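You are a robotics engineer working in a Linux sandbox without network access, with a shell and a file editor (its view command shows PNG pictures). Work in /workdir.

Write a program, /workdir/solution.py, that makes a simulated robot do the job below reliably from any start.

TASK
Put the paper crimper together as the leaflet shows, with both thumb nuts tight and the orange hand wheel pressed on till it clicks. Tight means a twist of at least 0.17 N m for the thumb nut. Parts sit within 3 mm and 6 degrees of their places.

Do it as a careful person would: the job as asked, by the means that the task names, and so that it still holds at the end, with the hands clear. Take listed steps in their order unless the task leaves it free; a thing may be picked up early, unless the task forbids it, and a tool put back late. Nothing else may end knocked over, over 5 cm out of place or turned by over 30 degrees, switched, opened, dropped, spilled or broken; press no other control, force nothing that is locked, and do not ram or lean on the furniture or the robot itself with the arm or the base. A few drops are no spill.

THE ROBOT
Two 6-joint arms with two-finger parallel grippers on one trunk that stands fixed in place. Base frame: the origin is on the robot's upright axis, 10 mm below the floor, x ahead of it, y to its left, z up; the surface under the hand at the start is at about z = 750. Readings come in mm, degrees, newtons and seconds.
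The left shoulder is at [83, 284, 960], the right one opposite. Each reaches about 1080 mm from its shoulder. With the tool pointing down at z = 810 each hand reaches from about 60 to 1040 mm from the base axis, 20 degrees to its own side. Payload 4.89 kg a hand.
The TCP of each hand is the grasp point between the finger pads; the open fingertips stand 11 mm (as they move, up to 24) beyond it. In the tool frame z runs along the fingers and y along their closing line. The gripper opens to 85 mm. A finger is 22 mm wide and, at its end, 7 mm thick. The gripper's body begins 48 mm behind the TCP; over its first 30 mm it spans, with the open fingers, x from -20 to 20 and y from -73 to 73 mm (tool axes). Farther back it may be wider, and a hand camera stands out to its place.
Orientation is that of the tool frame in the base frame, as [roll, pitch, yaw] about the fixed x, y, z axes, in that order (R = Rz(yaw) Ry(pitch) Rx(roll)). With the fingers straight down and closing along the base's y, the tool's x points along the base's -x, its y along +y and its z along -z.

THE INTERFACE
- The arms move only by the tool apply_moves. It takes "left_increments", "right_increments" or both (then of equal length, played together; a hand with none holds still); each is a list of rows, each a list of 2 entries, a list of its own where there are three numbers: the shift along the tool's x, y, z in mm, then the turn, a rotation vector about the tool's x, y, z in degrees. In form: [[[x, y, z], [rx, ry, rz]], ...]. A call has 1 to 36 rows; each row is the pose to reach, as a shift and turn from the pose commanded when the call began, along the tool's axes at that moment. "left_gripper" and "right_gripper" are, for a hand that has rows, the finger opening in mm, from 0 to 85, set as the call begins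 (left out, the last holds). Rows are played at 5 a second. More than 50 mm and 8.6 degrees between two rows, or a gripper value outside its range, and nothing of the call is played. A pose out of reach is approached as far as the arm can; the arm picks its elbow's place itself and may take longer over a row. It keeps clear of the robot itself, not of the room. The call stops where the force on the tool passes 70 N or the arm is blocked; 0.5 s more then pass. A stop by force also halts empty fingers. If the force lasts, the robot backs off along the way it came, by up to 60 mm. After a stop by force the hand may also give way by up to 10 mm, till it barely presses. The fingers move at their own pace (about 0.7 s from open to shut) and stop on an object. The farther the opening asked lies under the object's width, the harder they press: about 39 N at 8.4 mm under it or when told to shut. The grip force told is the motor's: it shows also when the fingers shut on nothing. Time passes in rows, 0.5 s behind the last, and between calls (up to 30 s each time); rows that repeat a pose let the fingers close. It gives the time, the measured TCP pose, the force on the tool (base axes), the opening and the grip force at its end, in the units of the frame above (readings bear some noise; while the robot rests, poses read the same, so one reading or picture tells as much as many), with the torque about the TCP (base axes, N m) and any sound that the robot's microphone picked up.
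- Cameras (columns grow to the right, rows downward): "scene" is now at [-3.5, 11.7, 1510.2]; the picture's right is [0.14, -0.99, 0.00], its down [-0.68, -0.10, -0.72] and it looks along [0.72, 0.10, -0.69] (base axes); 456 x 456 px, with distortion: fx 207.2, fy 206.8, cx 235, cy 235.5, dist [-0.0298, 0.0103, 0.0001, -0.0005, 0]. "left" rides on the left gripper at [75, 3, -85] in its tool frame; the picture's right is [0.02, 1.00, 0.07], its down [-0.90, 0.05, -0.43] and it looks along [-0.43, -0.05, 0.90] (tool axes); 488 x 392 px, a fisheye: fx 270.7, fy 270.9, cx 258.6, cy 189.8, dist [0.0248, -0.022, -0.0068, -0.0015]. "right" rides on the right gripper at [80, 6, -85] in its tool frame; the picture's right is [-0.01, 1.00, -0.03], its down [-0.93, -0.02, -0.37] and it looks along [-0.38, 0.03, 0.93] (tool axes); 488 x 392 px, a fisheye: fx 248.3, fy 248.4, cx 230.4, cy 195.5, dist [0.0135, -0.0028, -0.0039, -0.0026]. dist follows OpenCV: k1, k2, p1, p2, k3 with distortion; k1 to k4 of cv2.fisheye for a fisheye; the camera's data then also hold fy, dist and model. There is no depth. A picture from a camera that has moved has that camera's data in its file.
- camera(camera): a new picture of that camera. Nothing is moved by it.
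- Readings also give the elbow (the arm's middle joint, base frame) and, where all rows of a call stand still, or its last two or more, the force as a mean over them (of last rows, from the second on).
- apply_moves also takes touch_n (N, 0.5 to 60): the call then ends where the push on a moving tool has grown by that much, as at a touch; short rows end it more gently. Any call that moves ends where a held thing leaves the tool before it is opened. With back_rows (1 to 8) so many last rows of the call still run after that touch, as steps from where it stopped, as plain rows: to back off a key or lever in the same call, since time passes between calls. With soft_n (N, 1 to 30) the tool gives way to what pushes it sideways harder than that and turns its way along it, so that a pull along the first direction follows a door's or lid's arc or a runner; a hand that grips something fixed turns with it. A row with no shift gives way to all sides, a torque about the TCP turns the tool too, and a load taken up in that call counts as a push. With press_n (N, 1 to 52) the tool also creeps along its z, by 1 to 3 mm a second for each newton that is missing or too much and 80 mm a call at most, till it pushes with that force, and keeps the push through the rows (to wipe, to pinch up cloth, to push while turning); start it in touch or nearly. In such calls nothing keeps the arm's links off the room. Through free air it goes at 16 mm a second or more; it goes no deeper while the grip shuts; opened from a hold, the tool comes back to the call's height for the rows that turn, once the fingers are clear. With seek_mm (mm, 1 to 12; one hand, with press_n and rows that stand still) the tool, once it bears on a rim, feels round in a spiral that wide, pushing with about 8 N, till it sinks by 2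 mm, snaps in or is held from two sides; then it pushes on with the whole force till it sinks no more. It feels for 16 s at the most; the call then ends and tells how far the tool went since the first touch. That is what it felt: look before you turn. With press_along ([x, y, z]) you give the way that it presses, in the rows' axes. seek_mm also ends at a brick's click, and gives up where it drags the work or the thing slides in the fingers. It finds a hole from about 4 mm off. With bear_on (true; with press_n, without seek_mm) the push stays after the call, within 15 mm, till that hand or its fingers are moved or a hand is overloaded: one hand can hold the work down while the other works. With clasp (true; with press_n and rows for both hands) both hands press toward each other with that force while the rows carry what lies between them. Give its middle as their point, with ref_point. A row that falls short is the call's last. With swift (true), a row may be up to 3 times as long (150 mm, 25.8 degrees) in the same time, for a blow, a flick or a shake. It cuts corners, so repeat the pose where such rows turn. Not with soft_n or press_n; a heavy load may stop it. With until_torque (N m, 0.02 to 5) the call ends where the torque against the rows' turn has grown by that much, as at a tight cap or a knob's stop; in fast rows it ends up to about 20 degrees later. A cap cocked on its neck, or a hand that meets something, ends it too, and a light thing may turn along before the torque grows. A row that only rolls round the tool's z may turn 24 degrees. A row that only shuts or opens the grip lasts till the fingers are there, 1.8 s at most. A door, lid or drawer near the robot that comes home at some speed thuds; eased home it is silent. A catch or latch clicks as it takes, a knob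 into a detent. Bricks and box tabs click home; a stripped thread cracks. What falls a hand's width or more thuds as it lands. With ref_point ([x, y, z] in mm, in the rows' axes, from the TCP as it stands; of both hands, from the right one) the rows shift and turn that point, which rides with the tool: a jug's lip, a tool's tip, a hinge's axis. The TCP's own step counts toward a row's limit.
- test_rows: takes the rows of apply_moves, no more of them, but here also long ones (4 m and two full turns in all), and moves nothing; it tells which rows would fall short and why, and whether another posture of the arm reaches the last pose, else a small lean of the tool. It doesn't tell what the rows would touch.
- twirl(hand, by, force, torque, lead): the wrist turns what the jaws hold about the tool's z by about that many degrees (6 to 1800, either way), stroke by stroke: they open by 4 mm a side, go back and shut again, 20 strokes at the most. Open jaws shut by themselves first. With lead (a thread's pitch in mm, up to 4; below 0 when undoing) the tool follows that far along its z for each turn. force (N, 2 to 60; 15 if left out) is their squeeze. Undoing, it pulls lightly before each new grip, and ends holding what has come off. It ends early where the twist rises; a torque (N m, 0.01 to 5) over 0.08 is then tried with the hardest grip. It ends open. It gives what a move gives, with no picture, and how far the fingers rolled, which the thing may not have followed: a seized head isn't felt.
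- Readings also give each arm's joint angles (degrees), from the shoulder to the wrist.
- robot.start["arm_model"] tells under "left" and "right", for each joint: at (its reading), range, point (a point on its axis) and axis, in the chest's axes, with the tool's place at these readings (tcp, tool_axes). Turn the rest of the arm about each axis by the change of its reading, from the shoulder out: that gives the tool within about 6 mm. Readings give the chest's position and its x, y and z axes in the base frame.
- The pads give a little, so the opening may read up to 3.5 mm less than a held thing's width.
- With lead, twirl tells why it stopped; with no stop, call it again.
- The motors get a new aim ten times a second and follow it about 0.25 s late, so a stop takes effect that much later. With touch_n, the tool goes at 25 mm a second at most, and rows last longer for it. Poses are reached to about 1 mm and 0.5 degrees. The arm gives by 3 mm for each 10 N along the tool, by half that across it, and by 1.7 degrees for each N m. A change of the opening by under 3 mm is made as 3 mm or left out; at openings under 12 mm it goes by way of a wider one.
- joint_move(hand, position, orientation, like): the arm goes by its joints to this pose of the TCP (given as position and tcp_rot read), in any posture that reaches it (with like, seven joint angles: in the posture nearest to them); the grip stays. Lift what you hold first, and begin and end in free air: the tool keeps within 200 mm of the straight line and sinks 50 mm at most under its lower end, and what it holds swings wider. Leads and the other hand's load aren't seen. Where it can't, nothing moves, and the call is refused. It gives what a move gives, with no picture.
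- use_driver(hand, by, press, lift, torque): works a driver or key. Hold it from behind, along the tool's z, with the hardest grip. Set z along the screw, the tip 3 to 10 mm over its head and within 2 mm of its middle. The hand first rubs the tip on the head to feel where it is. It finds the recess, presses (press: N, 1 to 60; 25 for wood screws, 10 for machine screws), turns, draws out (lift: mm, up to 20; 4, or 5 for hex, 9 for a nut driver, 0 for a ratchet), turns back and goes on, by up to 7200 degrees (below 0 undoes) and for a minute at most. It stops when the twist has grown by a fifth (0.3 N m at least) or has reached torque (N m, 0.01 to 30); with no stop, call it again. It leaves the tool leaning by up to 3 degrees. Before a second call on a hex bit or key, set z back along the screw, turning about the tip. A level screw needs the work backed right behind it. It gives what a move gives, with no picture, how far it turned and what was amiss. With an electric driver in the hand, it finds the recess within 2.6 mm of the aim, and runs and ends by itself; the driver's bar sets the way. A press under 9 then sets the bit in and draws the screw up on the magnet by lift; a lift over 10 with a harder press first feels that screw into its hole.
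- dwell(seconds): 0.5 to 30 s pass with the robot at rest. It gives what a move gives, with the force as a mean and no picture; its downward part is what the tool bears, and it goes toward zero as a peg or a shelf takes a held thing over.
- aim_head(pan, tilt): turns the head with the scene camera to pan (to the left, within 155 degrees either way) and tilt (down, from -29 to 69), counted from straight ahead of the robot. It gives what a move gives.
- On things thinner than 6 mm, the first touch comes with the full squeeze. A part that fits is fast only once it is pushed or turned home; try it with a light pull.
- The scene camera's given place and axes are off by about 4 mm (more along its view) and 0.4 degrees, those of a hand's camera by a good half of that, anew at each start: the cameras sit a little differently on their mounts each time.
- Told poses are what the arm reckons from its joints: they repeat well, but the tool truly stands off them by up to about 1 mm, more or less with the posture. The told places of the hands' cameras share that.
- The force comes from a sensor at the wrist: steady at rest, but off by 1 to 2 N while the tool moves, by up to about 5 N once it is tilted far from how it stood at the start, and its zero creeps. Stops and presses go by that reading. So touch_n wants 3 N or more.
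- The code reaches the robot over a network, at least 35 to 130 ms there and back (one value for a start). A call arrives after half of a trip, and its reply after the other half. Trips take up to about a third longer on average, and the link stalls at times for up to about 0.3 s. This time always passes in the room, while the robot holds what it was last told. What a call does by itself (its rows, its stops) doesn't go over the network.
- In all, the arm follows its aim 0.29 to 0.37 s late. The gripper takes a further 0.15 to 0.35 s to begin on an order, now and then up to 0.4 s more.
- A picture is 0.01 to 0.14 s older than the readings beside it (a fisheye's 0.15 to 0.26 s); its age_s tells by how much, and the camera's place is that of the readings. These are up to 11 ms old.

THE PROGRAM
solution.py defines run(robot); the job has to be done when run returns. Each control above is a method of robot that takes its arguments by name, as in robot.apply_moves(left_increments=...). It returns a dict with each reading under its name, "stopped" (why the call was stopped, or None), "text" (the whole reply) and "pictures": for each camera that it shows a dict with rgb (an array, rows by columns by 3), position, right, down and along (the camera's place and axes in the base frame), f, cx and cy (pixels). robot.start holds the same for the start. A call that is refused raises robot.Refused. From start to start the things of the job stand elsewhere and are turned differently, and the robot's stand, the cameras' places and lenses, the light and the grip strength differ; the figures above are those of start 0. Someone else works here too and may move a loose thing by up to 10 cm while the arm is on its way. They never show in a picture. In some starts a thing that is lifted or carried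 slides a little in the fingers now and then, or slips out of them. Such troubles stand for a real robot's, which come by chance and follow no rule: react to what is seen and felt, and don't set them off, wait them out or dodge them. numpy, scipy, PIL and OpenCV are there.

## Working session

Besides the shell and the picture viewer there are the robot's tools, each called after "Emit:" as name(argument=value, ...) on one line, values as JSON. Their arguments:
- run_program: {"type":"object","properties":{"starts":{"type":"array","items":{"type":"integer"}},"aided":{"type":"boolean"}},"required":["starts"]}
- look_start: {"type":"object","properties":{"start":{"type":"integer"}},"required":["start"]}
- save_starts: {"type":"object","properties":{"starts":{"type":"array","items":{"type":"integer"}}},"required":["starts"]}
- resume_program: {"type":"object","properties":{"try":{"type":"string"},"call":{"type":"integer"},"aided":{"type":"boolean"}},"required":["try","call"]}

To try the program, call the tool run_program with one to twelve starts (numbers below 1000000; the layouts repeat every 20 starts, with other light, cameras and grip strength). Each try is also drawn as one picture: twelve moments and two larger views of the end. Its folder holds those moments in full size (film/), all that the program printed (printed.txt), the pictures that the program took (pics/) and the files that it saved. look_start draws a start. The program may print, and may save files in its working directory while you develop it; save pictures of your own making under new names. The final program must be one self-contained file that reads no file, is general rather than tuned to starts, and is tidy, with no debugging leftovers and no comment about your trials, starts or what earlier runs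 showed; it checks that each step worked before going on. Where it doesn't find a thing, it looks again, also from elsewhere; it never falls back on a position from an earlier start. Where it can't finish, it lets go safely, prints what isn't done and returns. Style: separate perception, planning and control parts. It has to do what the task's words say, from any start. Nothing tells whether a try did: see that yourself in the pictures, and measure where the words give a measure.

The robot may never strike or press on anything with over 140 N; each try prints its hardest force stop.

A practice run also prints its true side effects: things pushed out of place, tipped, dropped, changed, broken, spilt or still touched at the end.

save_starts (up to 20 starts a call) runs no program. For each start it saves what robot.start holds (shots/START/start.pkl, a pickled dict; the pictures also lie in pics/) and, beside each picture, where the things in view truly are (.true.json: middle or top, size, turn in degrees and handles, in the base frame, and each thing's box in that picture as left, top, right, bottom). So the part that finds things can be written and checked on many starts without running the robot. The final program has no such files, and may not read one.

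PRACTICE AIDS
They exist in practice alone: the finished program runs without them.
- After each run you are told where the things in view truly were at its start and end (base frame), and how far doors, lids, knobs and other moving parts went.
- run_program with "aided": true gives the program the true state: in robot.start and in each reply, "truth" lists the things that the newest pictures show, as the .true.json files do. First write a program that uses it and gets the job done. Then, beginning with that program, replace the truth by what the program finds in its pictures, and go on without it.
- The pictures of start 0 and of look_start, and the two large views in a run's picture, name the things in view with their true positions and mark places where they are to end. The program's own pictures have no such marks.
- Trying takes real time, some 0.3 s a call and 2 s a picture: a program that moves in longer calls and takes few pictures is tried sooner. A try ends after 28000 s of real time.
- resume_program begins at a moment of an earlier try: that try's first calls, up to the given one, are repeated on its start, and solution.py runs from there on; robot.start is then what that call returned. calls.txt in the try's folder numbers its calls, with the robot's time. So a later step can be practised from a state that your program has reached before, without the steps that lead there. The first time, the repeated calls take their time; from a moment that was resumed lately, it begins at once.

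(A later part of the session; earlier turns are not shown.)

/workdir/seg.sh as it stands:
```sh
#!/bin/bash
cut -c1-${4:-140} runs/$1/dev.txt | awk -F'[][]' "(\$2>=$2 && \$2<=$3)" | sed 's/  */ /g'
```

Emit:
run_program(starts=[1200,1302,1404,1505,1606,1708,1810,1913,2016,2117,2201,2314])

```text
start 1200: the program ran to its end; ended at 1378 s after 682 calls; force stops 0; side effects: none; picture: runs/052_start1200/film.png
truly, at the start (base frame, mm): brass bearing middle [504.0, 306.0, 768.0], turned 89.0 degrees; brass bearing middle [450.0, 8.0, 768.0], turned 163.0 degrees; white bearing middle [499.0, 165.0, 773.0], turned -143.0 degrees; white bearing middle [440.0, 115.0, 773.0], turned -56.0 degrees; black bearing middle [467.0, 74.0, 769.0], turned -26.0 degrees; black bearing middle [672.0, 114.0, 769.0], turned -48.0 degrees; long roller middle [595.0, 271.0, 776.0], turned 4.0 degrees; short roller middle [661.0, 283.0, 772.0], turned -25.0 degrees; crimper bridge middle [689.0, -156.0, 772.0], turned -84.0 degrees; feed plate middle [596.0, -120.0, 773.0], turned -89.0 degrees; hand wheel middle [489.0, -26.0, 771.0], turned -61.0 degrees; thumb nut middle [538.0, -70.0, 768.0], turned 70.0 degrees; thumb nut middle [532.0, -145.0, 768.0], turned -26.0 degrees; crimper frame middle [593.0, 60.0, 808.0], turned -86.0 degrees; blue project board middle [569.0, 58.0, 764.0], turned -86.0 degrees; leaflet middle [861.0, 76.0, 883.0], turned -81.0 degrees
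truly, at the end (base frame, mm): brass bearing middle [604.0, 116.0, 792.0], turned 94.0 degrees; white bearing middle [604.0, 116.0, 810.0], turned -86.0 degrees; white bearing middle [612.0, 3.0, 810.0], turned -86.0 degrees; black bearing middle [611.0, 3.0, 829.0], turned -86.0 degrees; black bearing middle [603.0, 116.0, 829.0], turned -86.0 degrees; long roller middle [608.0, 51.0, 799.0], turned 4.0 degrees; short roller middle [608.0, 59.0, 821.0], turned -176.0 degrees; crimper bridge middle [607.0, 60.0, 841.0], turned -86.0 degrees; feed plate middle [563.0, 57.0, 810.0], turned -86.0 degrees; hand wheel middle [613.0, -21.0, 799.0], turned -176.0 degrees; thumb nut middle [620.0, 118.0, 852.0], turned -5.0 degrees; thumb nut middle [594.0, 2.0, 852.0], turned -105.0 degrees; crimper frame middle [594.0, 59.0, 808.0], turned -86.0 degrees; blue project board middle [569.0, 58.0, 764.0], turned -86.0 degrees
[352] black bearing: it is not between the fingers

start 1302: the program ran to its end; ended at 1543 s after 779 calls; force stops 0; side effects: none; picture: runs/052_start1302/film.png
truly, at the start (base frame, mm): brass bearing middle [531.0, 191.0, 755.0], turned -129.0 degrees; brass bearing middle [517.0, 106.0, 755.0], turned 82.0 degrees; white bearing middle [583.0, 103.0, 760.0], turned 71.0 degrees; white bearing middle [579.0, 139.0, 760.0], turned 84.0 degrees; black bearing middle [705.0, -131.0, 756.0], turned 100.0 degrees; black bearing middle [434.0, 114.0, 756.0], turned -123.0 degrees; long roller middle [621.0, 162.0, 763.0], turned 1.0 degrees; short roller middle [699.0, 181.0, 759.0], turned 151.0 degrees; crimper bridge middle [685.0, -286.0, 759.0], turned 85.0 degrees; feed plate middle [602.0, -244.0, 760.0],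 turned 127.0 degrees; hand wheel middle [502.0, -178.0, 758.0], turned -76.0 degrees; thumb nut middle [555.0, -154.0, 755.0], turned -57.0 degrees; thumb nut middle [448.0, -96.0, 755.0], turned 55.0 degrees; crimper frame middle [606.0, -48.0, 795.0], turned -89.0 degrees; blue project board middle [582.0, -48.0, 751.0], turned -89.0 degrees; leaflet middle [891.0, -97.0, 870.0], turned -90.0 degrees
truly, at the end (base frame, mm): brass bearing middle [622.0, 0.0, 779.0], turned 90.0 degrees; white bearing middle [622.0, -114.0, 797.0], turned 90.0 degrees; white bearing middle [622.0, 0.0, 797.0], turned 90.0 degrees; black bearing middle [622.0, -113.0, 816.0], turned 90.0 degrees; black bearing middle [622.0, 0.0, 816.0], turned -90.0 degrees; long roller middle [622.0, -63.0, 786.0], turned 0.0 degrees; short roller middle [622.0, -57.0, 808.0], turned 0.0 degrees; crimper bridge middle [623.0, -56.0, 828.0], turned 90.0 degrees; feed plate middle [578.0, -57.0, 797.0], turned -91.0 degrees; hand wheel middle [622.0, -135.0, 786.0], turned -180.0 degrees; thumb nut middle [606.0, -113.0, 839.0], turned 120.0 degrees; thumb nut middle [639.0, 0.0, 839.0], turned 2.0 degrees; crimper frame middle [609.0, -57.0, 795.0], turned -90.0 degrees; blue project board middle [582.0, -49.0, 751.0], turned -89.0 degrees
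[160] brass bearing: the left hand was stopped: stopped in row 8 (left hand): the held thing left the tool; the commanded pose is now the measured one
[548] thumb nut: it has slid in the fingers

start 1404: the program ran to its end; ended at 1496 s after 711 calls; force stops 0; side effects: none; picture: runs/052_start1404/film.png
truly, at the start (base frame, mm): brass bearing middle [431.0, 303.0, 765.0], turned -114.0 degrees; brass bearing middle [357.0, 94.0, 765.0], turned 103.0 degrees; white bearing middle [611.0, 48.0, 770.0], turned 9.0 degrees; white bearing middle [596.0, -7.0, 770.0], turned 13.0 degrees; black bearing middle [621.0, -79.0, 766.0], turned 3.0 degrees; black bearing middle [348.0, 6.0, 766.0], turned -7.0 degrees; long roller middle [522.0, 223.0, 774.0], turned 2.0 degrees; short roller middle [586.0, 227.0, 770.0], turned 145.0 degrees; crimper bridge middle [586.0, -198.0, 769.0], turned -92.0 degrees; feed plate middle [508.0, -171.0, 771.0], turned -91.0 degrees; hand wheel middle [438.0, -277.0, 768.0], turned -110.0 degrees; thumb nut middle [470.0, -114.0, 765.0], turned 114.0 degrees; thumb nut middle [375.0, -208.0, 765.0], turned -159.0 degrees; leaflet middle [777.0, -14.0, 880.0], turned -88.0 degrees; crimper frame middle [513.0, 10.0, 806.0], turned -88.0 degrees; blue project board middle [488.0, 9.0, 761.0], turned -88.0 degrees
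truly, at the end (base frame, mm): brass bearing middle [525.0, 71.0, 790.0], turned 92.0 degrees; white bearing middle [525.0, 71.0, 808.0], turned 92.0 degrees; white bearing middle [529.0, -43.0, 808.0], turned 92.0 degrees; black bearing middle [525.0, 71.0, 827.0], turned -88.0 degrees; black bearing middle [529.0, -43.0, 827.0], turned -88.0 degrees; long roller middle [527.0, 6.0, 796.0], turned 2.0 degrees; short roller middle [527.0, 14.0, 819.0], turned 2.0 degrees; crimper bridge middle [527.0, 15.0, 839.0], turned -88.0 degrees; feed plate middle [482.0, 12.0, 808.0], turned -88.0 degrees; hand wheel middle [529.0, -67.0, 796.0], turned -178.0 degrees; thumb nut middle [512.0, -43.0, 850.0], turned -4.0 degrees; thumb nut middle [542.0, 72.0, 850.0], turned 88.0 degrees; crimper frame middle [514.0, 14.0, 806.0], turned -88.0 degrees; blue project board middle [488.0, 9.0, 761.0], turned -88.0 degrees
[232] white bearing: it is not where it was

start 1505: the program ran to its end; ended at 1377 s after 711 calls; force stops 0; side effects: none; picture: runs/052_start1505/film.png
truly, at the start (base frame, mm): brass bearing middle [471.0, 263.0, 764.0], turned 20.0 degrees; brass bearing middle [389.0, 261.0, 764.0], turned -122.0 degrees; white bearing middle [466.0, 12.0, 769.0], turned -160.0 degrees; white bearing middle [439.0, 219.0, 769.0], turned -92.0 degrees; black bearing middle [438.0, -146.0, 765.0], turned -3.0 degrees; black bearing middle [484.0, 203.0, 765.0], turned -119.0 degrees; long roller middle [551.0, 210.0, 768.0], turned -1.0 degrees; short roller middle [638.0, 212.0, 772.0], turned 178.0 degrees; crimper bridge middle [620.0, -249.0, 768.0], turned -90.0 degrees; feed plate middle [528.0, -201.0, 769.0], turned -95.0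 degrees; hand wheel middle [378.0, -20.0, 767.0], turned 155.0 degrees; thumb nut middle [522.0, -114.0, 764.0], turned 63.0 degrees; thumb nut middle [637.0, -104.0, 764.0], turned -110.0 degrees; crimper frame middle [544.0, -13.0, 806.0], turned -92.0 degrees; blue project board middle [518.0, -13.0, 759.0], turned -92.0 degrees; leaflet middle [831.0, -39.0, 877.0], turned -86.0 degrees
truly, at the end (base frame, mm): brass bearing middle [559.0, 46.0, 789.0], turned -92.0 degrees; white bearing middle [555.0, -73.0, 808.0], turned 88.0 degrees; black bearing middle [555.0, -73.0, 828.0], turned -92.0 degrees; long roller middle [557.0, -22.0, 796.0], turned -2.0 degrees; crimper bridge middle [556.0, -12.0, 840.0], turned -92.0 degrees; feed plate middle [510.0, -12.0, 808.0], turned -92.0 degrees; hand wheel middle [554.0, -98.0, 796.0], turned -2.0 degrees; thumb nut middle [537.0, -72.0, 851.0], turned -27.0 degrees; thumb nut middle [577.0, 46.0, 851.0], turned -94.0 degrees; crimper frame middle [543.0, -13.0, 806.0], turned -92.0 degrees; blue project board middle [518.0, -13.0, 759.0], turned -92.0 degrees

start 1606: the program ran to its end; ended at 1315 s after 675 calls; force stops 0; side effects: none; picture: runs/052_start1606/film.png
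truly, at the start (base frame, mm): brass bearing middle [479.0, 2.0, 756.0], turned -119.0 degrees; brass bearing middle [481.0, -74.0, 756.0], turned -53.0 degrees; white bearing middle [557.0, 56.0, 761.0], turned -54.0 degrees; white bearing middle [462.0, 137.0, 761.0], turned 40.0 degrees; black bearing middle [515.0, -105.0, 757.0], turned 65.0 degrees; black bearing middle [577.0, 155.0, 757.0], turned 73.0 degrees; long roller middle [645.0, 97.0, 765.0], turned -4.0 degrees; short roller middle [728.0, 76.0, 760.0], turned 50.0 degrees; crimper bridge middle [666.0, -345.0, 760.0], turned 77.0 degrees; feed plate middle [580.0, -327.0, 761.0], turned -89.0 degrees; hand wheel middle [501.0, -181.0, 759.0], turned 72.0 degrees; thumb nut middle [576.0, -220.0, 756.0], turned 19.0 degrees; thumb nut middle [686.0, -225.0, 756.0], turned -39.0 degrees; crimper frame middle [610.0, -123.0, 799.0], turned -94.0 degrees; blue project board middle [584.0, -121.0, 751.0], turned -94.0 degrees; leaflet middle [890.0, -136.0, 870.0], turned -99.0 degrees
truly, at the end (base frame, mm): brass bearing middle [629.0, -66.0, 782.0], turned -95.0 degrees; white bearing middle [629.0, -65.0, 801.0], turned -94.0 degrees; white bearing middle [619.0, -185.0, 801.0], turned 85.0 degrees; black bearing middle [629.0, -65.0, 821.0], turned 86.0 degrees; black bearing middle [619.0, -185.0, 821.0], turned 86.0 degrees; long roller middle [623.0, -134.0, 788.0], turned -5.0 degrees; short roller middle [624.0, -125.0, 812.0], turned -5.0 degrees; crimper bridge middle [625.0, -124.0, 833.0], turned 86.0 degrees; feed plate middle [578.0, -121.0, 800.0], turned 86.0 degrees; hand wheel middle [617.0, -210.0, 788.0], turned -5.0 degrees; thumb nut middle [602.0, -184.0, 844.0],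 turned -118.0 degrees; thumb nut middle [647.0, -67.0, 844.0], turned 7.0 degrees; crimper frame middle [611.0, -124.0, 799.0], turned -95.0 degrees; blue project board middle [585.0, -121.0, 751.0], turned -94.0 degrees
[544] thumb nut: it has slid in the fingers

start 1708: the program ran to its end; ended at 1495 s after 724 calls; force stops 0; side effects: none; picture: runs/052_start1708/film.png
truly, at the start (base frame, mm): brass bearing middle [512.0, 290.0, 751.0], turned -50.0 degrees; brass bearing middle [454.0, 42.0, 751.0], turned -136.0 degrees; white bearing middle [669.0, 4.0, 756.0], turned -78.0 degrees; white bearing middle [700.0, 148.0, 756.0], turned 3.0 degrees; black bearing middle [438.0, -95.0, 752.0], turned -129.0 degrees; black bearing middle [384.0, 278.0, 747.0], turned -98.0 degrees; long roller middle [592.0, 217.0, 759.0], turned 3.0 degrees; short roller middle [659.0, 227.0, 759.0], turned 3.0 degrees; crimper bridge middle [675.0, -243.0, 755.0], turned -109.0 degrees; feed plate middle [581.0, -196.0, 756.0], turned 96.0 degrees; hand wheel middle [597.0, -310.0, 754.0], turned 65.0 degrees; thumb nut middle [467.0, -232.0, 751.0], turned -133.0 degrees; thumb nut middle [511.0, -214.0, 751.0], turned -135.0 degrees; crimper frame middle [585.0, 1.0, 792.0], turned -87.0 degrees; leaflet middle [852.0, -87.0, 865.0], turned -85.0 degrees; blue project board middle [560.0, 0.0, 746.0], turned -87.0 degrees
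truly, at the end (base frame, mm): brass bearing middle [592.0, 62.0, 776.0], turned -84.0 degrees; white bearing middle [592.0, 62.0, 794.0], turned -84.0 degrees; white bearing middle [604.0, -54.0, 794.0], turned 96.0 degrees; black bearing middle [604.0, -53.0, 813.0], turned -84.0 degrees; black bearing middle [591.0, 62.0, 813.0], turned -84.0 degrees; long roller middle [599.0, -4.0, 782.0], turned 6.0 degrees; short roller middle [598.0, 4.0, 805.0], turned 6.0 degrees; crimper bridge middle [598.0, 5.0, 826.0], turned -84.0 degrees; feed plate middle [553.0, 0.0, 794.0], turned 96.0 degrees; hand wheel middle [607.0, -77.0, 782.0], turned 6.0 degrees; thumb nut middle [609.0, 64.0, 836.0], turned -76.0 degrees; thumb nut middle [587.0, -55.0, 836.0], turned -76.0 degrees; crimper frame middle [584.0, 3.0, 792.0], turned -84.0 degrees; blue project board middle [560.0, 0.0, 746.0], turned -87.0 degrees
[90] feed plate: it has slid in the fingers
[109] feed plate: it is not where it was

start 1810: the program ran to its end; ended at 1550 s after 727 calls; force stops 0; side effects: none; picture: runs/052_start1810/film.png
truly, at the start (base frame, mm): brass bearing middle [547.0, 215.0, 756.0], turned 145.0 degrees; brass bearing middle [676.0, 101.0, 756.0], turned 134.0 degrees; white bearing middle [737.0, -133.0, 761.0], turned 157.0 degrees; white bearing middle [560.0, -46.0, 761.0], turned -35.0 degrees; black bearing middle [520.0, -119.0, 757.0], turned -134.0 degrees; black bearing middle [475.0, -30.0, 757.0], turned -140.0 degrees; long roller middle [641.0, 191.0, 765.0], turned 4.0 degrees; short roller middle [708.0, 203.0, 765.0], turned -176.0 degrees; crimper bridge middle [742.0, -237.0, 760.0], turned -82.0 degrees; feed plate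 middle [643.0, -208.0, 761.0], turned -89.0 degrees; hand wheel middle [722.0, 59.0, 759.0], turned -43.0 degrees; thumb nut middle [510.0, 49.0, 756.0], turned 60.0 degrees; thumb nut middle [564.0, -178.0, 756.0], turned -56.0 degrees; crimper frame middle [640.0, -25.0, 797.0], turned -86.0 degrees; blue project board middle [615.0, -27.0, 752.0], turned -86.0 degrees
truly, at the end (base frame, mm): brass bearing middle [651.0, 31.0, 781.0], turned 92.0 degrees; white bearing middle [655.0, -85.0, 799.0], turned 92.0 degrees; white bearing middle [651.0, 31.0, 799.0], turned -88.0 degrees; black bearing middle [655.0, -84.0, 819.0], turned -88.0 degrees; long roller middle [653.0, -35.0, 787.0], turned 2.0 degrees; crimper bridge middle [653.0, -26.0, 831.0], turned 92.0 degrees; feed plate middle [608.0, -28.0, 799.0], turned -88.0 degrees; hand wheel middle [656.0, -109.0, 787.0], turned 2.0 degrees; thumb nut middle [668.0, 32.0, 841.0], turned -81.0 degrees; thumb nut middle [638.0, -85.0, 841.0], turned -15.0 degrees; crimper frame middle [639.0, -27.0, 797.0], turned -88.0 degrees; blue project board middle [615.0, -27.0, 752.0], turned -86.0 degrees

start 1913: the program ran to its end; ended at 1464 s after 735 calls; force stops 0; side effects: none; picture: runs/052_start1913/film.png
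truly, at the start (base frame, mm): brass bearing middle [505.0, 8.0, 764.0], turned 127.0 degrees; brass bearing middle [582.0, 218.0, 764.0], turned 73.0 degrees; white bearing middle [742.0, 20.0, 768.0], turned -22.0 degrees; white bearing middle [484.0, -157.0, 768.0], turned -33.0 degrees; black bearing middle [562.0, 272.0, 764.0], turned 44.0 degrees; black bearing middle [465.0, 66.0, 764.0], turned 162.0 degrees; long roller middle [659.0, 227.0, 772.0], turned -1.0 degrees; short roller middle [727.0, 234.0, 772.0], turned 179.0 degrees; crimper bridge middle [705.0, -221.0, 767.0], turned 70.0 degrees; feed plate middle [628.0, -191.0, 769.0], turned -82.0 degrees; hand wheel middle [467.0, -205.0, 766.0], turned -160.0 degrees; thumb nut middle [548.0, -155.0, 764.0], turned 27.0 degrees; thumb nut middle [536.0, -56.0, 764.0], turned -68.0 degrees; crimper frame middle [639.0, 11.0, 805.0], turned -91.0 degrees; blue project board middle [613.0, 11.0, 759.0], turned -91.0 degrees; leaflet middle [926.0, 35.0, 878.0], turned -93.0 degrees
truly, at the end (base frame, mm): brass bearing middle [654.0, 69.0, 789.0], turned 88.0 degrees; white bearing middle [654.0, 69.0, 807.0], turned -92.0 degrees; white bearing middle [650.0, -49.0, 807.0], turned -92.0 degrees; black bearing middle [653.0, 69.0, 827.0], turned 88.0 degrees; black bearing middle [650.0, -48.0, 827.0], turned -92.0 degrees; long roller middle [652.0, 1.0, 795.0], turned -2.0 degrees; short roller middle [652.0, 11.0, 819.0], turned 178.0 degrees; crimper bridge middle [651.0, 11.0, 839.0], turned 88.0 degrees; feed plate middle [606.0, 12.0, 807.0], turned -92.0 degrees; hand wheel middle [650.0, -73.0, 795.0], turned 178.0 degrees; thumb nut middle [632.0, -48.0, 850.0], turned 24.0 degrees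; thumb nut middle [671.0, 68.0, 850.0], turned -58.0 degrees; crimper frame middle [638.0, 11.0, 805.0], turned -92.0 degrees; blue project board middle [614.0, 11.0, 759.0], turned -91.0 degrees
[119] brass bearing: it is not between the fingers
[284] white bearing: it has slid in the fingers

start 2016: the program ran to its end; ended at 1427 s after 670 calls; force stops 0; side effects: none; picture: runs/052_start2016/film.png
truly, at the start (base frame, mm): brass bearing middle [577.0, 189.0, 750.0], turned -31.0 degrees; brass bearing middle [549.0, 25.0, 750.0], turned -100.0 degrees; white bearing middle [499.0, 114.0, 755.0], turned -64.0 degrees; white bearing middle [590.0, 50.0, 755.0], turned 0.0 degrees; black bearing middle [483.0, -1.0, 751.0], turned 11.0 degrees; black bearing middle [462.0, -46.0, 747.0], turned -60.0 degrees; long roller middle [661.0, 126.0, 758.0], turned 1.0 degrees; short roller middle [736.0, 130.0, 754.0], turned -41.0 degrees; crimper bridge middle [731.0, -304.0, 754.0], turned -87.0 degrees; feed plate middle [650.0, -257.0, 755.0], turned -104.0 degrees; hand wheel middle [524.0, -368.0, 753.0], turned -134.0 degrees; thumb nut middle [510.0, -107.0, 750.0], turned 79.0 degrees; thumb nut middle [492.0, -276.0, 750.0], turned 124.0 degrees; crimper frame middle [648.0, -84.0, 790.0], turned -89.0 degrees; blue project board middle [623.0, -84.0, 746.0], turned -89.0 degrees
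truly, at the end (base frame, mm): brass bearing middle [663.0, -27.0, 774.0], turned -93.0 degrees; white bearing middle [658.0, -140.0, 792.0], turned -93.0 degrees; white bearing middle [663.0, -27.0, 792.0], turned 87.0 degrees; black bearing middle [658.0, -139.0, 811.0], turned 87.0 degrees; black bearing middle [663.0, -27.0, 811.0], turned -93.0 degrees; long roller middle [660.0, -91.0, 781.0], turned -3.0 degrees; short roller middle [660.0, -83.0, 803.0], turned 177.0 degrees; crimper bridge middle [661.0, -83.0, 823.0], turned 87.0 degrees; feed plate middle [617.0, -81.0, 792.0], turned -91.0 degrees; hand wheel middle [657.0, -163.0, 781.0], turned 177.0 degrees; thumb nut middle [641.0, -138.0, 833.0], turned -36.0 degrees; thumb nut middle [681.0, -27.0, 833.0], turned 28.0 degrees; crimper frame middle [648.0, -82.0, 790.0], turned -93.0 degrees; blue project board middle [624.0, -84.0, 746.0], turned -89.0 degrees

start 2117: the program ran to its end; ended at 1935 s after 986 calls; force stops 0; side effects: none; picture: runs/052_start2117/film.png
truly, at the start (base frame, mm): brass bearing middle [624.0, 293.0, 760.0], turned -172.0 degrees; brass bearing middle [550.0, 65.0, 760.0], turned -24.0 degrees; white bearing middle [622.0, 110.0, 765.0], turned -31.0 degrees; white bearing middle [769.0, 112.0, 765.0], turned 43.0 degrees; black bearing middle [583.0, 219.0, 761.0], turned 106.0 degrees; black bearing middle [518.0, 140.0, 761.0], turned -102.0 degrees; long roller middle [672.0, 212.0, 764.0], turned 13.0 degrees; short roller middle [767.0, 217.0, 769.0], turned 178.0 degrees; crimper bridge middle [746.0, -202.0, 764.0], turned 103.0 degrees; feed plate middle [659.0, -174.0, 765.0], turned -95.0 degrees; hand wheel middle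 [608.0, -263.0, 763.0], turned 10.0 degrees; thumb nut middle [522.0, -206.0, 760.0], turned 165.0 degrees; thumb nut middle [759.0, -74.0, 760.0], turned -9.0 degrees; crimper frame middle [676.0, 4.0, 800.0], turned -92.0 degrees; blue project board middle [651.0, 5.0, 756.0], turned -92.0 degrees
truly, at the end (base frame, mm): brass bearing middle [692.0, 62.0, 785.0], turned -97.0 degrees; white bearing middle [691.0, 62.0, 802.0], turned -97.0 degrees; white bearing middle [678.0, -51.0, 802.0], turned 83.0 degrees; black bearing middle [691.0, 62.0, 821.0], turned 84.0 degrees; black bearing middle [678.0, -50.0, 821.0], turned -97.0 degrees; long roller middle [684.0, -3.0, 791.0], turned -7.0 degrees; short roller middle [685.0, 6.0, 813.0], turned 173.0 degrees; crimper bridge middle [686.0, 6.0, 833.0], turned -97.0 degrees; feed plate middle [642.0, 11.0, 802.0], turned -97.0 degrees; hand wheel middle [676.0, -74.0, 791.0], turned -7.0 degrees; thumb nut middle [662.0, -48.0, 843.0], turned -178.0 degrees; thumb nut middle [708.0, 60.0, 843.0], turned -128.0 degrees; crimper frame middle [672.0, 7.0, 800.0], turned -97.0 degrees; blue project board middle [652.0, 6.0, 756.0], turned -92.0 degrees
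[737] thumb nut: it does not come tight
[804] thumb nut: it is not between the fingers
[839] thumb nut: it is not between the fingers

start 2201: the program ran to its end; ended at 1374 s after 739 calls; force stops 0; side effects: none; picture: runs/052_start2201/film.png
truly, at the start (base frame, mm): brass bearing middle [408.0, -121.0, 756.0], turned -11.0 degrees; brass bearing middle [595.0, 17.0, 756.0], turned -147.0 degrees; white bearing middle [443.0, 209.0, 761.0], turned -28.0 degrees; white bearing middle [616.0, 124.0, 761.0], turned -11.0 degrees; black bearing middle [430.0, 253.0, 757.0], turned 174.0 degrees; black bearing middle [302.0, 3.0, 751.0], turned 127.0 degrees; long roller middle [521.0, 214.0, 765.0], turned -2.0 degrees; short roller middle [588.0, 219.0, 765.0], turned -2.0 degrees; crimper bridge middle [575.0, -209.0, 760.0], turned -109.0 degrees; feed plate middle [479.0, -181.0, 761.0], turned 80.0 degrees; hand wheel middle [374.0, -293.0, 759.0], turned 85.0 degrees; thumb nut middle [417.0, -228.0, 756.0], turned 54.0 degrees; thumb nut middle [399.0, -13.0, 756.0], turned -173.0 degrees; crimper frame middle [496.0, 1.0, 797.0], turned -92.0 degrees; leaflet middle [771.0, -83.0, 871.0], turned -87.0 degrees; blue project board middle [471.0, 2.0, 752.0], turned -92.0 degrees
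truly, at the end (base frame, mm): brass bearing middle [510.0, 59.0, 781.0], turned -95.0 degrees; white bearing middle [510.0, 59.0, 799.0], turned -95.0 degrees; white bearing middle [501.0, -56.0, 799.0], turned 85.0 degrees; black bearing middle [510.0, 59.0, 818.0], turned 86.0 degrees; black bearing middle [501.0, -56.0, 818.0], turned 86.0 degrees; long roller middle [505.0, -6.0, 787.0], turned -5.0 degrees; crimper bridge middle [506.0, 1.0, 830.0], turned -95.0 degrees; feed plate middle [460.0, 5.0, 799.0], turned 85.0 degrees; hand wheel middle [499.0, -79.0, 787.0], turned -5.0 degrees; thumb nut middle [527.0, 57.0, 841.0], turned 150.0 degrees; thumb nut middle [483.0, -55.0, 841.0], turned -173.0 degrees; crimper frame middle [492.0, 2.0, 797.0], turned -95.0 degrees; blue project board middle [471.0, 2.0, 752.0], turned -92.0 degrees
[623] thumb nut: the feed plate is not seen in its seat

start 2314: the program ran to its end; ended at 1412 s after 706 calls; force stops 0; side effects: none; picture: runs/052_start2314/film.png
truly, at the start (base frame, mm): brass bearing middle [350.0, 54.0, 754.0], turned -29.0 degrees; brass bearing middle [365.0, -81.0, 754.0], turned 20.0 degrees; white bearing middle [471.0, 320.0, 759.0], turned -30.0 degrees; white bearing middle [389.0, 13.0, 759.0], turned 10.0 degrees; black bearing middle [621.0, 170.0, 755.0], turned -151.0 degrees; black bearing middle [467.0, -83.0, 755.0], turned 95.0 degrees; long roller middle [522.0, 258.0, 759.0], turned 7.0 degrees; short roller middle [609.0, 269.0, 763.0], turned -180.0 degrees; crimper bridge middle [603.0, -193.0, 757.0], turned 36.0 degrees; feed plate middle [515.0, -136.0, 760.0], turned -93.0 degrees; hand wheel middle [457.0, -195.0, 757.0], turned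 -49.0 degrees; thumb nut middle [439.0, 87.0, 754.0], turned -36.0 degrees; thumb nut middle [358.0, -140.0, 754.0], turned -96.0 degrees; crimper frame middle [525.0, 47.0, 796.0], turned -90.0 degrees; blue project board middle [500.0, 47.0, 750.0], turned -90.0 degrees; leaflet middle [810.0, 28.0, 869.0], turned -98.0 degrees
truly, at the end (base frame, mm): brass bearing middle [540.0, 109.0, 779.0], turned 90.0 degrees; white bearing middle [540.0, 109.0, 798.0], turned -90.0 degrees; white bearing middle [540.0, -7.0, 798.0], turned -90.0 degrees; black bearing middle [540.0, -6.0, 817.0], turned 90.0 degrees; long roller middle [540.0, 43.0, 786.0], turned 0.0 degrees; crimper bridge middle [539.0, 52.0, 829.0], turned 90.0 degrees; feed plate middle [494.0, 52.0, 797.0], turned -90.0 degrees; hand wheel middle [540.0, -30.0, 786.0], turned -180.0 degrees; thumb nut middle [556.0, 109.0, 840.0], turned 67.0 degrees; thumb nut middle [522.0, -6.0, 840.0], turned -175.0 degrees; crimper frame middle [526.0, 51.0, 796.0], turned -90.0 degrees; blue project board middle [500.0, 47.0, 750.0], turned -90.0 degrees
[238] white bearing: it is not between the fingers
```

```bash
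cd /workdir && ./seg.sh 052_start2117 470 990 190 | grep -v " bed \|unreach\| seek \| press " | head -80; echo; ./seg.sh 052_start2201 520 700 190 | grep -v " bed \|unreach\| seek \| press \| held" | head -40
```

```text
[473] lies 0.94 0.15 0.07
[475] TAKE thumb nut right [ 522.6 -206.1 760. ] lean 0 hold [ 0. 0. 20.8] open 37 w 23.5/23.2 err [ 0.1 -0.3 -0.4] 
[477] held thumb nut [-0.4 -0.1 -0. ] [-0. -0.1 -0. ] sup 0.91 w 23.5
[481] held thumb nut [1. 0. 0.] [-0. 0. 0.] sup 0.81 w 23.5
[481] stands 0.86 0.62 0.02
[486] held thumb nut [ 0.7 -0.1 0. ] [-0. 0. -0.] sup 0.85 w 23.5
[493] insert thumb nut (0, 0) short 10.0 [-0.2 -0.1 2.9]
[494] apply_moves 779.9 ['the right tool went since the first touch: [-0.3, 2.4, -12.1]']
[497] twirl 848.1 ['fingers rolled: 778.0', 'strokes: 8']
[498] twirl 926.1 ['fingers rolled: 637.0', 'strokes: 10', 'stopped: the twist at the wrist rose to the torque asked for']
[521] twist 63.00 [0.03, 0.03, 0.06, 0.03, 0.0, 0.02, 0.03, 0.04, 0.05, 0.0, 0.03, 0.04, 0.06, 0.05, 0.05] 29 30 [-2.4 -1.6 13.1]
[525] twirl 975.0 ['fingers rolled: 49.0', 'strokes: 2', 'stopped: the twist at the wrist rose to the torque asked for']
[548] twist 63.00 [0.02, 0.02, 0.03, 0.03, 0.04, 0.05, 0.14, 0.12, 0.12, 0.14, 0.19, 0.18, 0.13, 0.21, 0.17] 29 30 [-2.8 -1.7 12.4]
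[581] twist 63.00 [0.0, 0.02, 0.02, -0.0, 0.02, 0.02, 0.02, 0.02, 0.02, 0.02, 0.05, 0.06, 0.05, 0.05, 0.05] 54 55 [-2.9 -1.3 12.6]
[610] twist 63.00 [0.01, -0.01, -0.01, -0.03, -0.02, 0.0, 0.02, 0.03, 0.02, 0.01, 0.03, 0.04, 0.05, 0.06, 0.04] 61 62 [-2.9 -1.2 12.9]
[614] twirl 1163.5 ['fingers rolled: 397.0', 'strokes: 10']
[615] twirl 1180.7 ['fingers rolled: 98.0', 'strokes: 3', 'stopped: the twist at the wrist rose to the torque asked for']
[642] twist 63.00 [0.04, 0.05, 0.06, 0.08, 0.11, 0.08, 0.09, 0.08, 0.07, 0.08, 0.0, 0.08, 0.09, 0.12, 0.12] 34 37 [ 3.4 1.7 13.9]
[675] twist 63.00 [0.01, 0.02, 0.01, 0.03, 0.03, 0.01, 0.02, 0.03, 0.02, 0.02, 0.03, 0.02, 0.0, 0.02, 0.02] 48 49 [-3. -1.3 12.7]
[704] twist 63.00 [-0.01, 0.0, 0.01, 0.0, 0.02, -0.01, 0.01, 0.0, 0.0, 0.0, 0.01, 0.01, 0.0, 0.03, 0.03] 61 62 [-0.2 -1. 12.5]
[708] twirl 1322.5 ['fingers rolled: 43.0', 'strokes: 2', 'stopped: the twist at the wrist rose to the torque asked for']
[734] twist 63.00 [0.02, 0.02, 0.02, 0.03, 0.04, 0.01, 0.03, 0.05, 0.03, 0.04, 0.05, 0.05, 0.05, 0.06, 0.08] 29 30 [-3.2 -1.8 12.5]
[737] !! thumb nut: it does not come tight
[737] ATTEMPT thumb nut t 1361.5 cpu 54
[744] frame [-0.5 -1.7] 2.6 sup 0.73
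[744] at seat 0.21 [-1.8 -0.6 4.5]
[744] at seat 0.87 [ 0.1 -0.8 0.1]
[752] twirl 1401.6 ['fingers rolled: 79.0', 'strokes: 3', 'stopped: the twist at the wrist rose to the torque asked for']
[782] twist 63.00 [0.06, 0.06, -0.0, -0.02, -0.1, 0.02, 0.12, 0.18, 0.18, 0.2, 0.24, 0.29, 0.29, 0.26, 0.24] 20 29 [-0.6 2.3 5. ]
[792] frame [2. 0.1] -2.5 sup 0.78
[792] seated thumb nut sup 0.86 [ 0. 0. -0.2] [-2.1 0.8 -0. ] -0.0
[792] ATTEMPT thumb nut t 1459.9 cpu 55
[804] lies 0.23 0.07 0.00
[804] !! thumb nut: it is not between the fingers
[804] ATTEMPT thumb nut t 1473.8 cpu 56
[811] frame [-0.2 0.2] 0.2 sup 0.81
[811] at seat 0.24 [-1. -0.4 15.9]
[839] lies 0.00 0.00 0.00
[839] !! thumb nut: it is not between the fingers
[839] ATTEMPT thumb nut t 1525.5 cpu 60
[846] frame [ 0.1 -0.1] -0.0 sup 0.81
[846] at seat 0.21 [ 0.2 -0. 14.6]
[873] lies 0.90 0.37 0.02
[875] TAKE thumb nut right [714.9 -99. 760. ] lean 0 hold [ 0. 0. 20.8] open 37 w 23.2/23.2 err [ 0.2 -0.4 0.3] 
[877] held thumb nut [-0.4 -0.1 -0. ] [-0. -0. -0.] sup 0.83 w 23.2
[881] held thumb nut [-0.3 0.1 0. ] [ 0. 0. -0.] sup 0.73 w 23.2
[881] stands 0.91 0.93 0.04
[886] held thumb nut [-0.1 0. 0. ] [0. 0. 0.] sup 0.77 w 23.2
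[891] insert thumb nut (0, 0) short 6.7 [-0.6 -0.1 3.2]
[897] twirl 1670.6 ['fingers rolled: 1110.0', 'strokes: 7']
[898] twirl 1733.5 ['fingers rolled: 900.0', 'strokes: 6']
[899] twirl 1792.4 ['fingers rolled: 586.0', 'strokes: 6', 'stopped: the twist at the wrist rose to the torque asked for']
[917] twist 62.90 [-0.03, 0.0, 0.02, 0.04, 0.04, 0.19, 0.04, 0.21, 0.42, 0.43] 29 31 [ 1.8 -1.4 7.5]
[927] frame [-0.9 -3.5] -4.2 sup 0.80
[927] seated thumb nut sup 0.85 [ 0.1 0. -0.6] [-0.8 -0.7 -0. ] -0.5
[927] ATTEMPT hand wheel t 1831.4 cpu 64
[939] lies 0.94 0.18 0.04
[941] TAKE hand wheel right [ 610.2 -262.7 762.8] lean 25 hold [ 0. 0. 19.2] open 54 w 38.9/39.5 err [ 0.1 0.4 -0.4] 
[943] held hand wheel [-0.2 -0.1 -0. ] [-0. -0.1 0. ] sup 0.84 w 38.9
[947] held hand wheel [-0.3 0.2 0. ] [ 0. 0. -0.] sup 0.82 w 38.9
[947] stands 0.95 1.12 0.04
[952] held hand wheel [-0.3 0. -0. ] [-0. 0.1 0. ] sup 0.83 w 38.9
[963] insert hand wheel (0, 0) short 7.5 [ 1.2 -6.6 -2.2]
[964] apply_moves 1893.7 ['the right tool went since the first touch: [0.4, 11.9, -1.5]', 'stopped in row 2 (right hand): it sank and bears again, or is held from two sides; the commanded
[973] apply_moves 1905.6 ['heard: snap']
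[973] pressed 30.73 1.83
[985] frame [-2.9 0.9] 0.0 sup 0.84
[985] seated hand wheel sup 0.93 [ 0.8 -0.3 0.3] [ 0. -0.5 0. ] 1.0

[531] twist 82.60 [0.12, 0.06, 0.22, 0.18, 0.22, 0.3, 0.34, 0.32] 36 36 [-2.3 -1.7 13.9]
[541] frame [ 0.4 -0.9] -0.5 sup 0.72
[541] seated thumb nut sup 0.85 [ 0. -0.5 0.5] [ 0.3 0. -0. ] 0.5
[541] ATTEMPT thumb nut t 949.6 cpu 54
[553] lies 0.92 0.26 0.03
[555] TAKE thumb nut right [ 416.9 -227.2 756. ] lean 0 hold [ 0. 0. 20.8] open 38 w 23.5/23.7 err [ 0.2 0.1 -0.2] 
[561] stands 0.89 0.38 0.60
[569] insert thumb nut (0, 0) short 4.8 [-0.3 -0.1 2.9]
[575] twirl 1060.6 ['fingers rolled: 1100.0', 'strokes: 7']
[576] twirl 1120.1 ['fingers rolled: 664.0', 'strokes: 6', 'stopped: the twist at the wrist rose to the torque asked for']
[606] twist 82.30 [0.06, 0.18, 0.19, 0.2, 0.3, 0.24, 0.24, 0.27, 0.26, 0.26, 0.18, -0.06, 0.1, 0.06, 0.18] 22 34 [-2.1 -1.6 9.2]
[616] frame [-0.6 -3.6] -2.2 sup 0.79
[616] seated feed plate sup 0.31 [-0.2 -0.8 -4.1] [-0.6 0.6 -0.5] -3.8
[616] seated thumb nut sup 0.89 [-0.4 -0.3 -0.1] [-0.2 -0.5 -0. ] 0.0
[616] seated feed plate sup 0.31 [-0.2 -0.8 -4.1] [-0.6 0.6 -0.5] -3.8
[623] frame [-1.2 -0.4] 0.3 sup 0.73
[623] seated feed plate sup 0.28 [-0.9 0.5 0.1] [-1.2 0.4 1.1] 0.4
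[623] seated feed plate sup 0.29 [-0.8 -0.3 -0.1] [ 0.5 0.6 -0.9] 0.2
[623] !! thumb nut: the feed plate is not seen in its seat
[623] ATTEMPT feed plate t 1191.9 cpu 56
[629] frame [-0. -0.] 0.2 sup 0.73
[629] at seat 0.41 [15. -6.4 -1. ]
[657] lies 0.89 0.39 0.12
[659] TAKE feed plate right [420.7 -23.2 760.4] lean 21 hold [ 0. 0. 10.9] open 83 w 69.3/69.0 err [0.1 0.2 0. ] 
[665] stands 0.77 1.42 0.65
[673] insert feed plate (0, 0) short 0.3 [-0.3 1.1 3.2]
[682] frame [1. 0.5] -0.2 sup 0.74
[682] ATTEMPT hand wheel t 1283.2 cpu 65
[700] lies 0.95 0.12 0.14
```

```bash
cd /workdir && for d in runs/052_*; do echo $d $(grep -c "heard: snap" $d/dev.txt); grep " twist " $d/dev.txt | grep -v twirl | sed 's/  */ /g' | cut -c1-150; done
```

```text
runs/052_start1200 1
[555] twist 82.80 [0.02, 0.0, -0.03, -0.06, 0.14, 0.15, 0.22, 0.2, 0.26, 0.3, 0.29, 0.29] 22 30 [-1.6 1. 6.7]
[623] twist 82.50 [0.11, 0.13, 0.16, 0.18, 0.21, 0.26, 0.3, 0.29, 0.39] 30 31 [-1.7 -1.5 9. ]
runs/052_start1302 1
[614] twist 54.20 [0.14, 0.14, 0.16, 0.17, 0.24, 0.26, 0.34, 0.34] 31 32 [-0.5 -1.1 12.9]
[692] twist 54.80 [0.05, 0.01, -0.0, -0.06, 0.07, 0.1, 0.12, 0.12, 0.17, 0.15, 0.19, 0.27, 0.27, 0.32, 0.33] 24 30 [-1.2 2.5 8. ]
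runs/052_start1404 1
[571] twist 93.90 [0.28, 0.26, 0.28, 0.39] 36 37 [-2.2 -1.9 13.3]
[642] twist 93.30 [0.19, 0.22, 0.19, 0.25, 0.28, 0.26, 0.25, 0.33] 35 36 [-1.9 -0.9 8.4]
runs/052_start1505 1
[569] twist 69.80 [0.01, 0.08, 0.13, 0.18, 0.19, 0.23, 0.27, 0.31, 0.29] 33 35 [-1.8 -1.9 13. ]
[635] twist 69.90 [0.1, 0.12, 0.22, 0.18, 0.22, 0.3, 0.29, 0.36] 32 33 [-4.5 -1.3 9.9]
runs/052_start1606 1
[518] twist 60.20 [0.29, 0.36, 0.38, 0.36] 34 35 [-2.7 -0.7 14.3]
[610] twist 59.90 [0.09, 0.12, 0.2, 0.27, 0.31, 0.39] 34 35 [-2.5 -1. 13.5]
runs/052_start1708 1
[597] twist 79.70 [0.16, 0.15, 0.08, 0.03, -0.06, 0.12, 0.22, 0.22, 0.26, 0.3, 0.4] 29 42 [-0.7 3.2 10.6]
[665] twist 79.60 [0.16, 0.2, 0.18, 0.26, 0.26, 0.34, 0.34] 37 38 [-1. -0.9 12.4]
runs/052_start1810 1
[555] twist 95.70 [-0.01, -0.02, -0.07, -0.06, 0.11, 0.13, 0.16, 0.19, 0.19, 0.21, 0.17, 0.16, 0.19, 0.18, 0.13] 14 24 [ 1. -2.7 2.5]
[586] twist 95.70 [0.26, 0.27, 0.18, 0.13, 0.1, 0.02, -0.04, -0.15, 0.07, 0.26, 0.35, 0.36, 0.44] 41 55 [-1.9 1.5 8.1]
[663] twist 95.70 [-0.09, -0.08, 0.01, 0.04, 0.02, 0.04, 0.06, 0.17, 0.14, 0.18, 0.31, 0.31, 0.31] 20 29 [3.2 1.6 7.9]
runs/052_start1913 1
[602] twist 84.50 [0.05, 0.01, -0.02, -0.03, 0.11, 0.16, 0.17, 0.21, 0.2, 0.25, 0.32, 0.29, 0.34] 22 31 [-2.4 0.1 6.3]
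[675] twist 84.60 [0.02, -0.01, -0.08, 0.06, 0.1, 0.26, 0.26, 0.27, 0.27, 0.27, 0.31] 23 31 [-2. 2.8 7.3]
runs/052_start2016 1
[526] twist 56.60 [0.08, 0.06, 0.02, -0.02, 0.12, 0.12, 0.18, 0.22, 0.29, 0.22, 0.26, 0.38] 30 33 [-3.5 -0.5 9.3]
[600] twist 56.40 [0.05, 0.1, 0.07, 0.13, 0.16, 0.23, 0.25, 0.26, 0.3, 0.24, 0.23, 0.16, 0.17, 0.09, -0.04] 31 34 [0. 2.2 7.7]
runs/052_start2117 1
[521] twist 63.00 [0.03, 0.03, 0.06, 0.03, 0.0, 0.02, 0.03, 0.04, 0.05, 0.0, 0.03, 0.04, 0.06, 0.05, 0.05] 29 30 [-2.4 -1.6 13.1]
[548] twist 63.00 [0.02, 0.02, 0.03, 0.03, 0.04, 0.05, 0.14, 0.12, 0.12, 0.14, 0.19, 0.18, 0.13, 0.21, 0.17] 29 30 [-2.8 -1.7 12.4]
[581] twist 63.00 [0.0, 0.02, 0.02, -0.0, 0.02, 0.02, 0.02, 0.02, 0.02, 0.02, 0.05, 0.06, 0.05, 0.05, 0.05] 54 55 [-2.9 -1.3 12.6]
[610] twist 63.00 [0.01, -0.01, -0.01, -0.03, -0.02, 0.0, 0.02, 0.03, 0.02, 0.01, 0.03, 0.04, 0.05, 0.06, 0.04] 61 62 [-2.9 -1.2 12.9]
[642] twist 63.00 [0.04, 0.05, 0.06, 0.08, 0.11, 0.08, 0.09, 0.08, 0.07, 0.08, 0.0, 0.08, 0.09, 0.12, 0.12] 34 37 [ 3.4 1.7 13.9]
[675] twist 63.00 [0.01, 0.02, 0.01, 0.03, 0.03, 0.01, 0.02, 0.03, 0.02, 0.02, 0.03, 0.02, 0.0, 0.02, 0.02] 48 49 [-3. -1.3 12.7]
[704] twist 63.00 [-0.01, 0.0, 0.01, 0.0, 0.02, -0.01, 0.01, 0.0, 0.0, 0.0, 0.01, 0.01, 0.0, 0.03, 0.03] 61 62 [-0.2 -1. 12.5]
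[734] twist 63.00 [0.02, 0.02, 0.02, 0.03, 0.04, 0.01, 0.03, 0.05, 0.03, 0.04, 0.05, 0.05, 0.05, 0.06, 0.08] 29 30 [-3.2 -1.8 12.5]
[782] twist 63.00 [0.06, 0.06, -0.0, -0.02, -0.1, 0.02, 0.12, 0.18, 0.18, 0.2, 0.24, 0.29, 0.29, 0.26, 0.24] 20 29 [-0.6 2.3 5. ]
[917] twist 62.90 [-0.03, 0.0, 0.02, 0.04, 0.04, 0.19, 0.04, 0.21, 0.42, 0.43] 29 31 [ 1.8 -1.4 7.5]
runs/052_start2201 1
[531] twist 82.60 [0.12, 0.06, 0.22, 0.18, 0.22, 0.3, 0.34, 0.32] 36 36 [-2.3 -1.7 13.9]
[606] twist 82.30 [0.06, 0.18, 0.19, 0.2, 0.3, 0.24, 0.24, 0.27, 0.26, 0.26, 0.18, -0.06, 0.1, 0.06, 0.18] 22 34 [-2.1 -1.6 9.2]
runs/052_start2314 1
[567] twist 79.70 [0.03, 0.1, 0.14, 0.1, 0.03, 0.01, -0.02, -0.03, 0.15, 0.15, 0.18, 0.24, 0.17, 0.3, 0.36] 21 31 [0.8 0.1 7. ]
[633] twist 79.60 [0.2, 0.19, 0.22, 0.23, 0.25, 0.3, 0.26, 0.25, 0.28] 30 31 [-3.5 -3.2 13.8]
```

```bash
cd /workdir; cat mkx.py; cat x1.py | head -40; cat final.py
```

```text
#!/usr/bin/env python
"""mkx.py experiment.py run call [run call ...]: build solution.py with an experiment that starts from the view state nearest before call"""
import sys,glob,pickle,base64
src=''.join(open(f).read() for f in sorted(glob.glob('src/*.py')))+open('dev.py').read()
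sts=[]
for r,n in zip(sys.argv[2::2],map(int,sys.argv[3::2])):
    d=glob.glob('runs/%s*'%r)[0]
    D=pickle.load(open(d+'/log.pkl','rb'))
    t=float([l for l in open(d+'/calls.txt') if l.split()[0]==str(n)][0].split()[1])
    sts.append((t,n,r,D['states'][n] if n in D['states'] else [v for v in D['views'] if v['n']<=n][-1]['state']))
src+='''
STS=pickle.loads(__import__("base64").b64decode(%r))
def begin(robot):
    t,n,r,st=min(STS,key=lambda s:abs(s[0]-robot.start['t'])); G['resume']=st; G['n']=n; G['run']=r
    j=Job(robot)
    if st['load']:
        a,name,held,w=st['load']; j.load=Load(j.hands[a],[k for k in j.bench.kinds if k.name==name][0],held,None); j.load.width=w
    return j
def truth(j,*names,tag=''):
    j.link.picture('scene'); T=G['truth']; F=j.bench.frame
    out(tag,*[(t['name'][-5:],carry(inverse(F),t['centre']),t['yaw'],t['tilt']) for t in T if any(q in t['name'] for q in names) and np.linalg.norm(carry(inverse(F),t['centre']))<130])
'''%base64.b64encode(pickle.dumps(sts))+open(sys.argv[1]).read()+'''
def run(robot):
    try: experiment(begin(robot))
    finally: pickle.dump(dict(views=G['views'],states=G.get('states')),open('log.pkl','wb'))
'''
open('solution.py','w').write(src); compile(src,'s','exec')

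def experiment(j):
    load=j.load; hand=load.hand; kind=load.kind; seat=kind.seats[0]; F=j.bench.frame
    way=F[:3,:3]@kind.way
    def st(): return '%.2f/%.1f'%((inverse(F)@load.pose)[0,3],(hand.force@F[:3,:3])[0])
    hand.settle(j.before(seat,kind.lead+4))
    j.push_toward(seat,way,1.6); out('push',st(),j.short_of(seat))
    hand.wiggle(way,F[:3,0]*3.8); out('wig',st(),j.short_of(seat),hand.force)
    hand.rest(); out('rest',st(),j.short_of(seat),hand.force)
    truth(j,'roller','frame','brass')
    hand.play([moved(hand.pose,1.5*Z)]*2); out('unload',st(),j.short_of(seat),hand.force)
    for d,n in ((1,6),(-1,12),(1,12),(-1,6)):
        o=[]
        for i in range(n):
            hand.play([moved(hand.pose,.5*d*F[:3,0])]*2); o.append(st())
        out(*o); truth(j,'roller','frame','brass')
import glob,re,ast,collections
src=''.join(open(f).read() for f in sorted(glob.glob('src/*.py')))
src=''.join(l for l in src.splitlines(True) if not re.match(r"\s+(log\('|ff = |ff\.append)",l))
open('solution.py','w').write(src); t=ast.parse(src)
for i,l in enumerate(src.split('\n'),1):
    if len(l)>120: print(i,len(l),l.strip()[:200])
used=collections.Counter(); made=set()
for n in ast.walk(t):
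    if isinstance(n,(ast.Name,ast.Attribute)):
        name=n.id if isinstance(n,ast.Name) else n.attr
        if isinstance(n.ctx,ast.Load): used[name]+=1
        else: made.add(name)
    elif isinstance(n,(ast.FunctionDef,ast.ClassDef)): made.add(n.name)
    elif isinstance(n,ast.arg): made.add(n.arg)
print('unused',[m for m in made if not used[m]], len(src.split('\n')),'lines')
```

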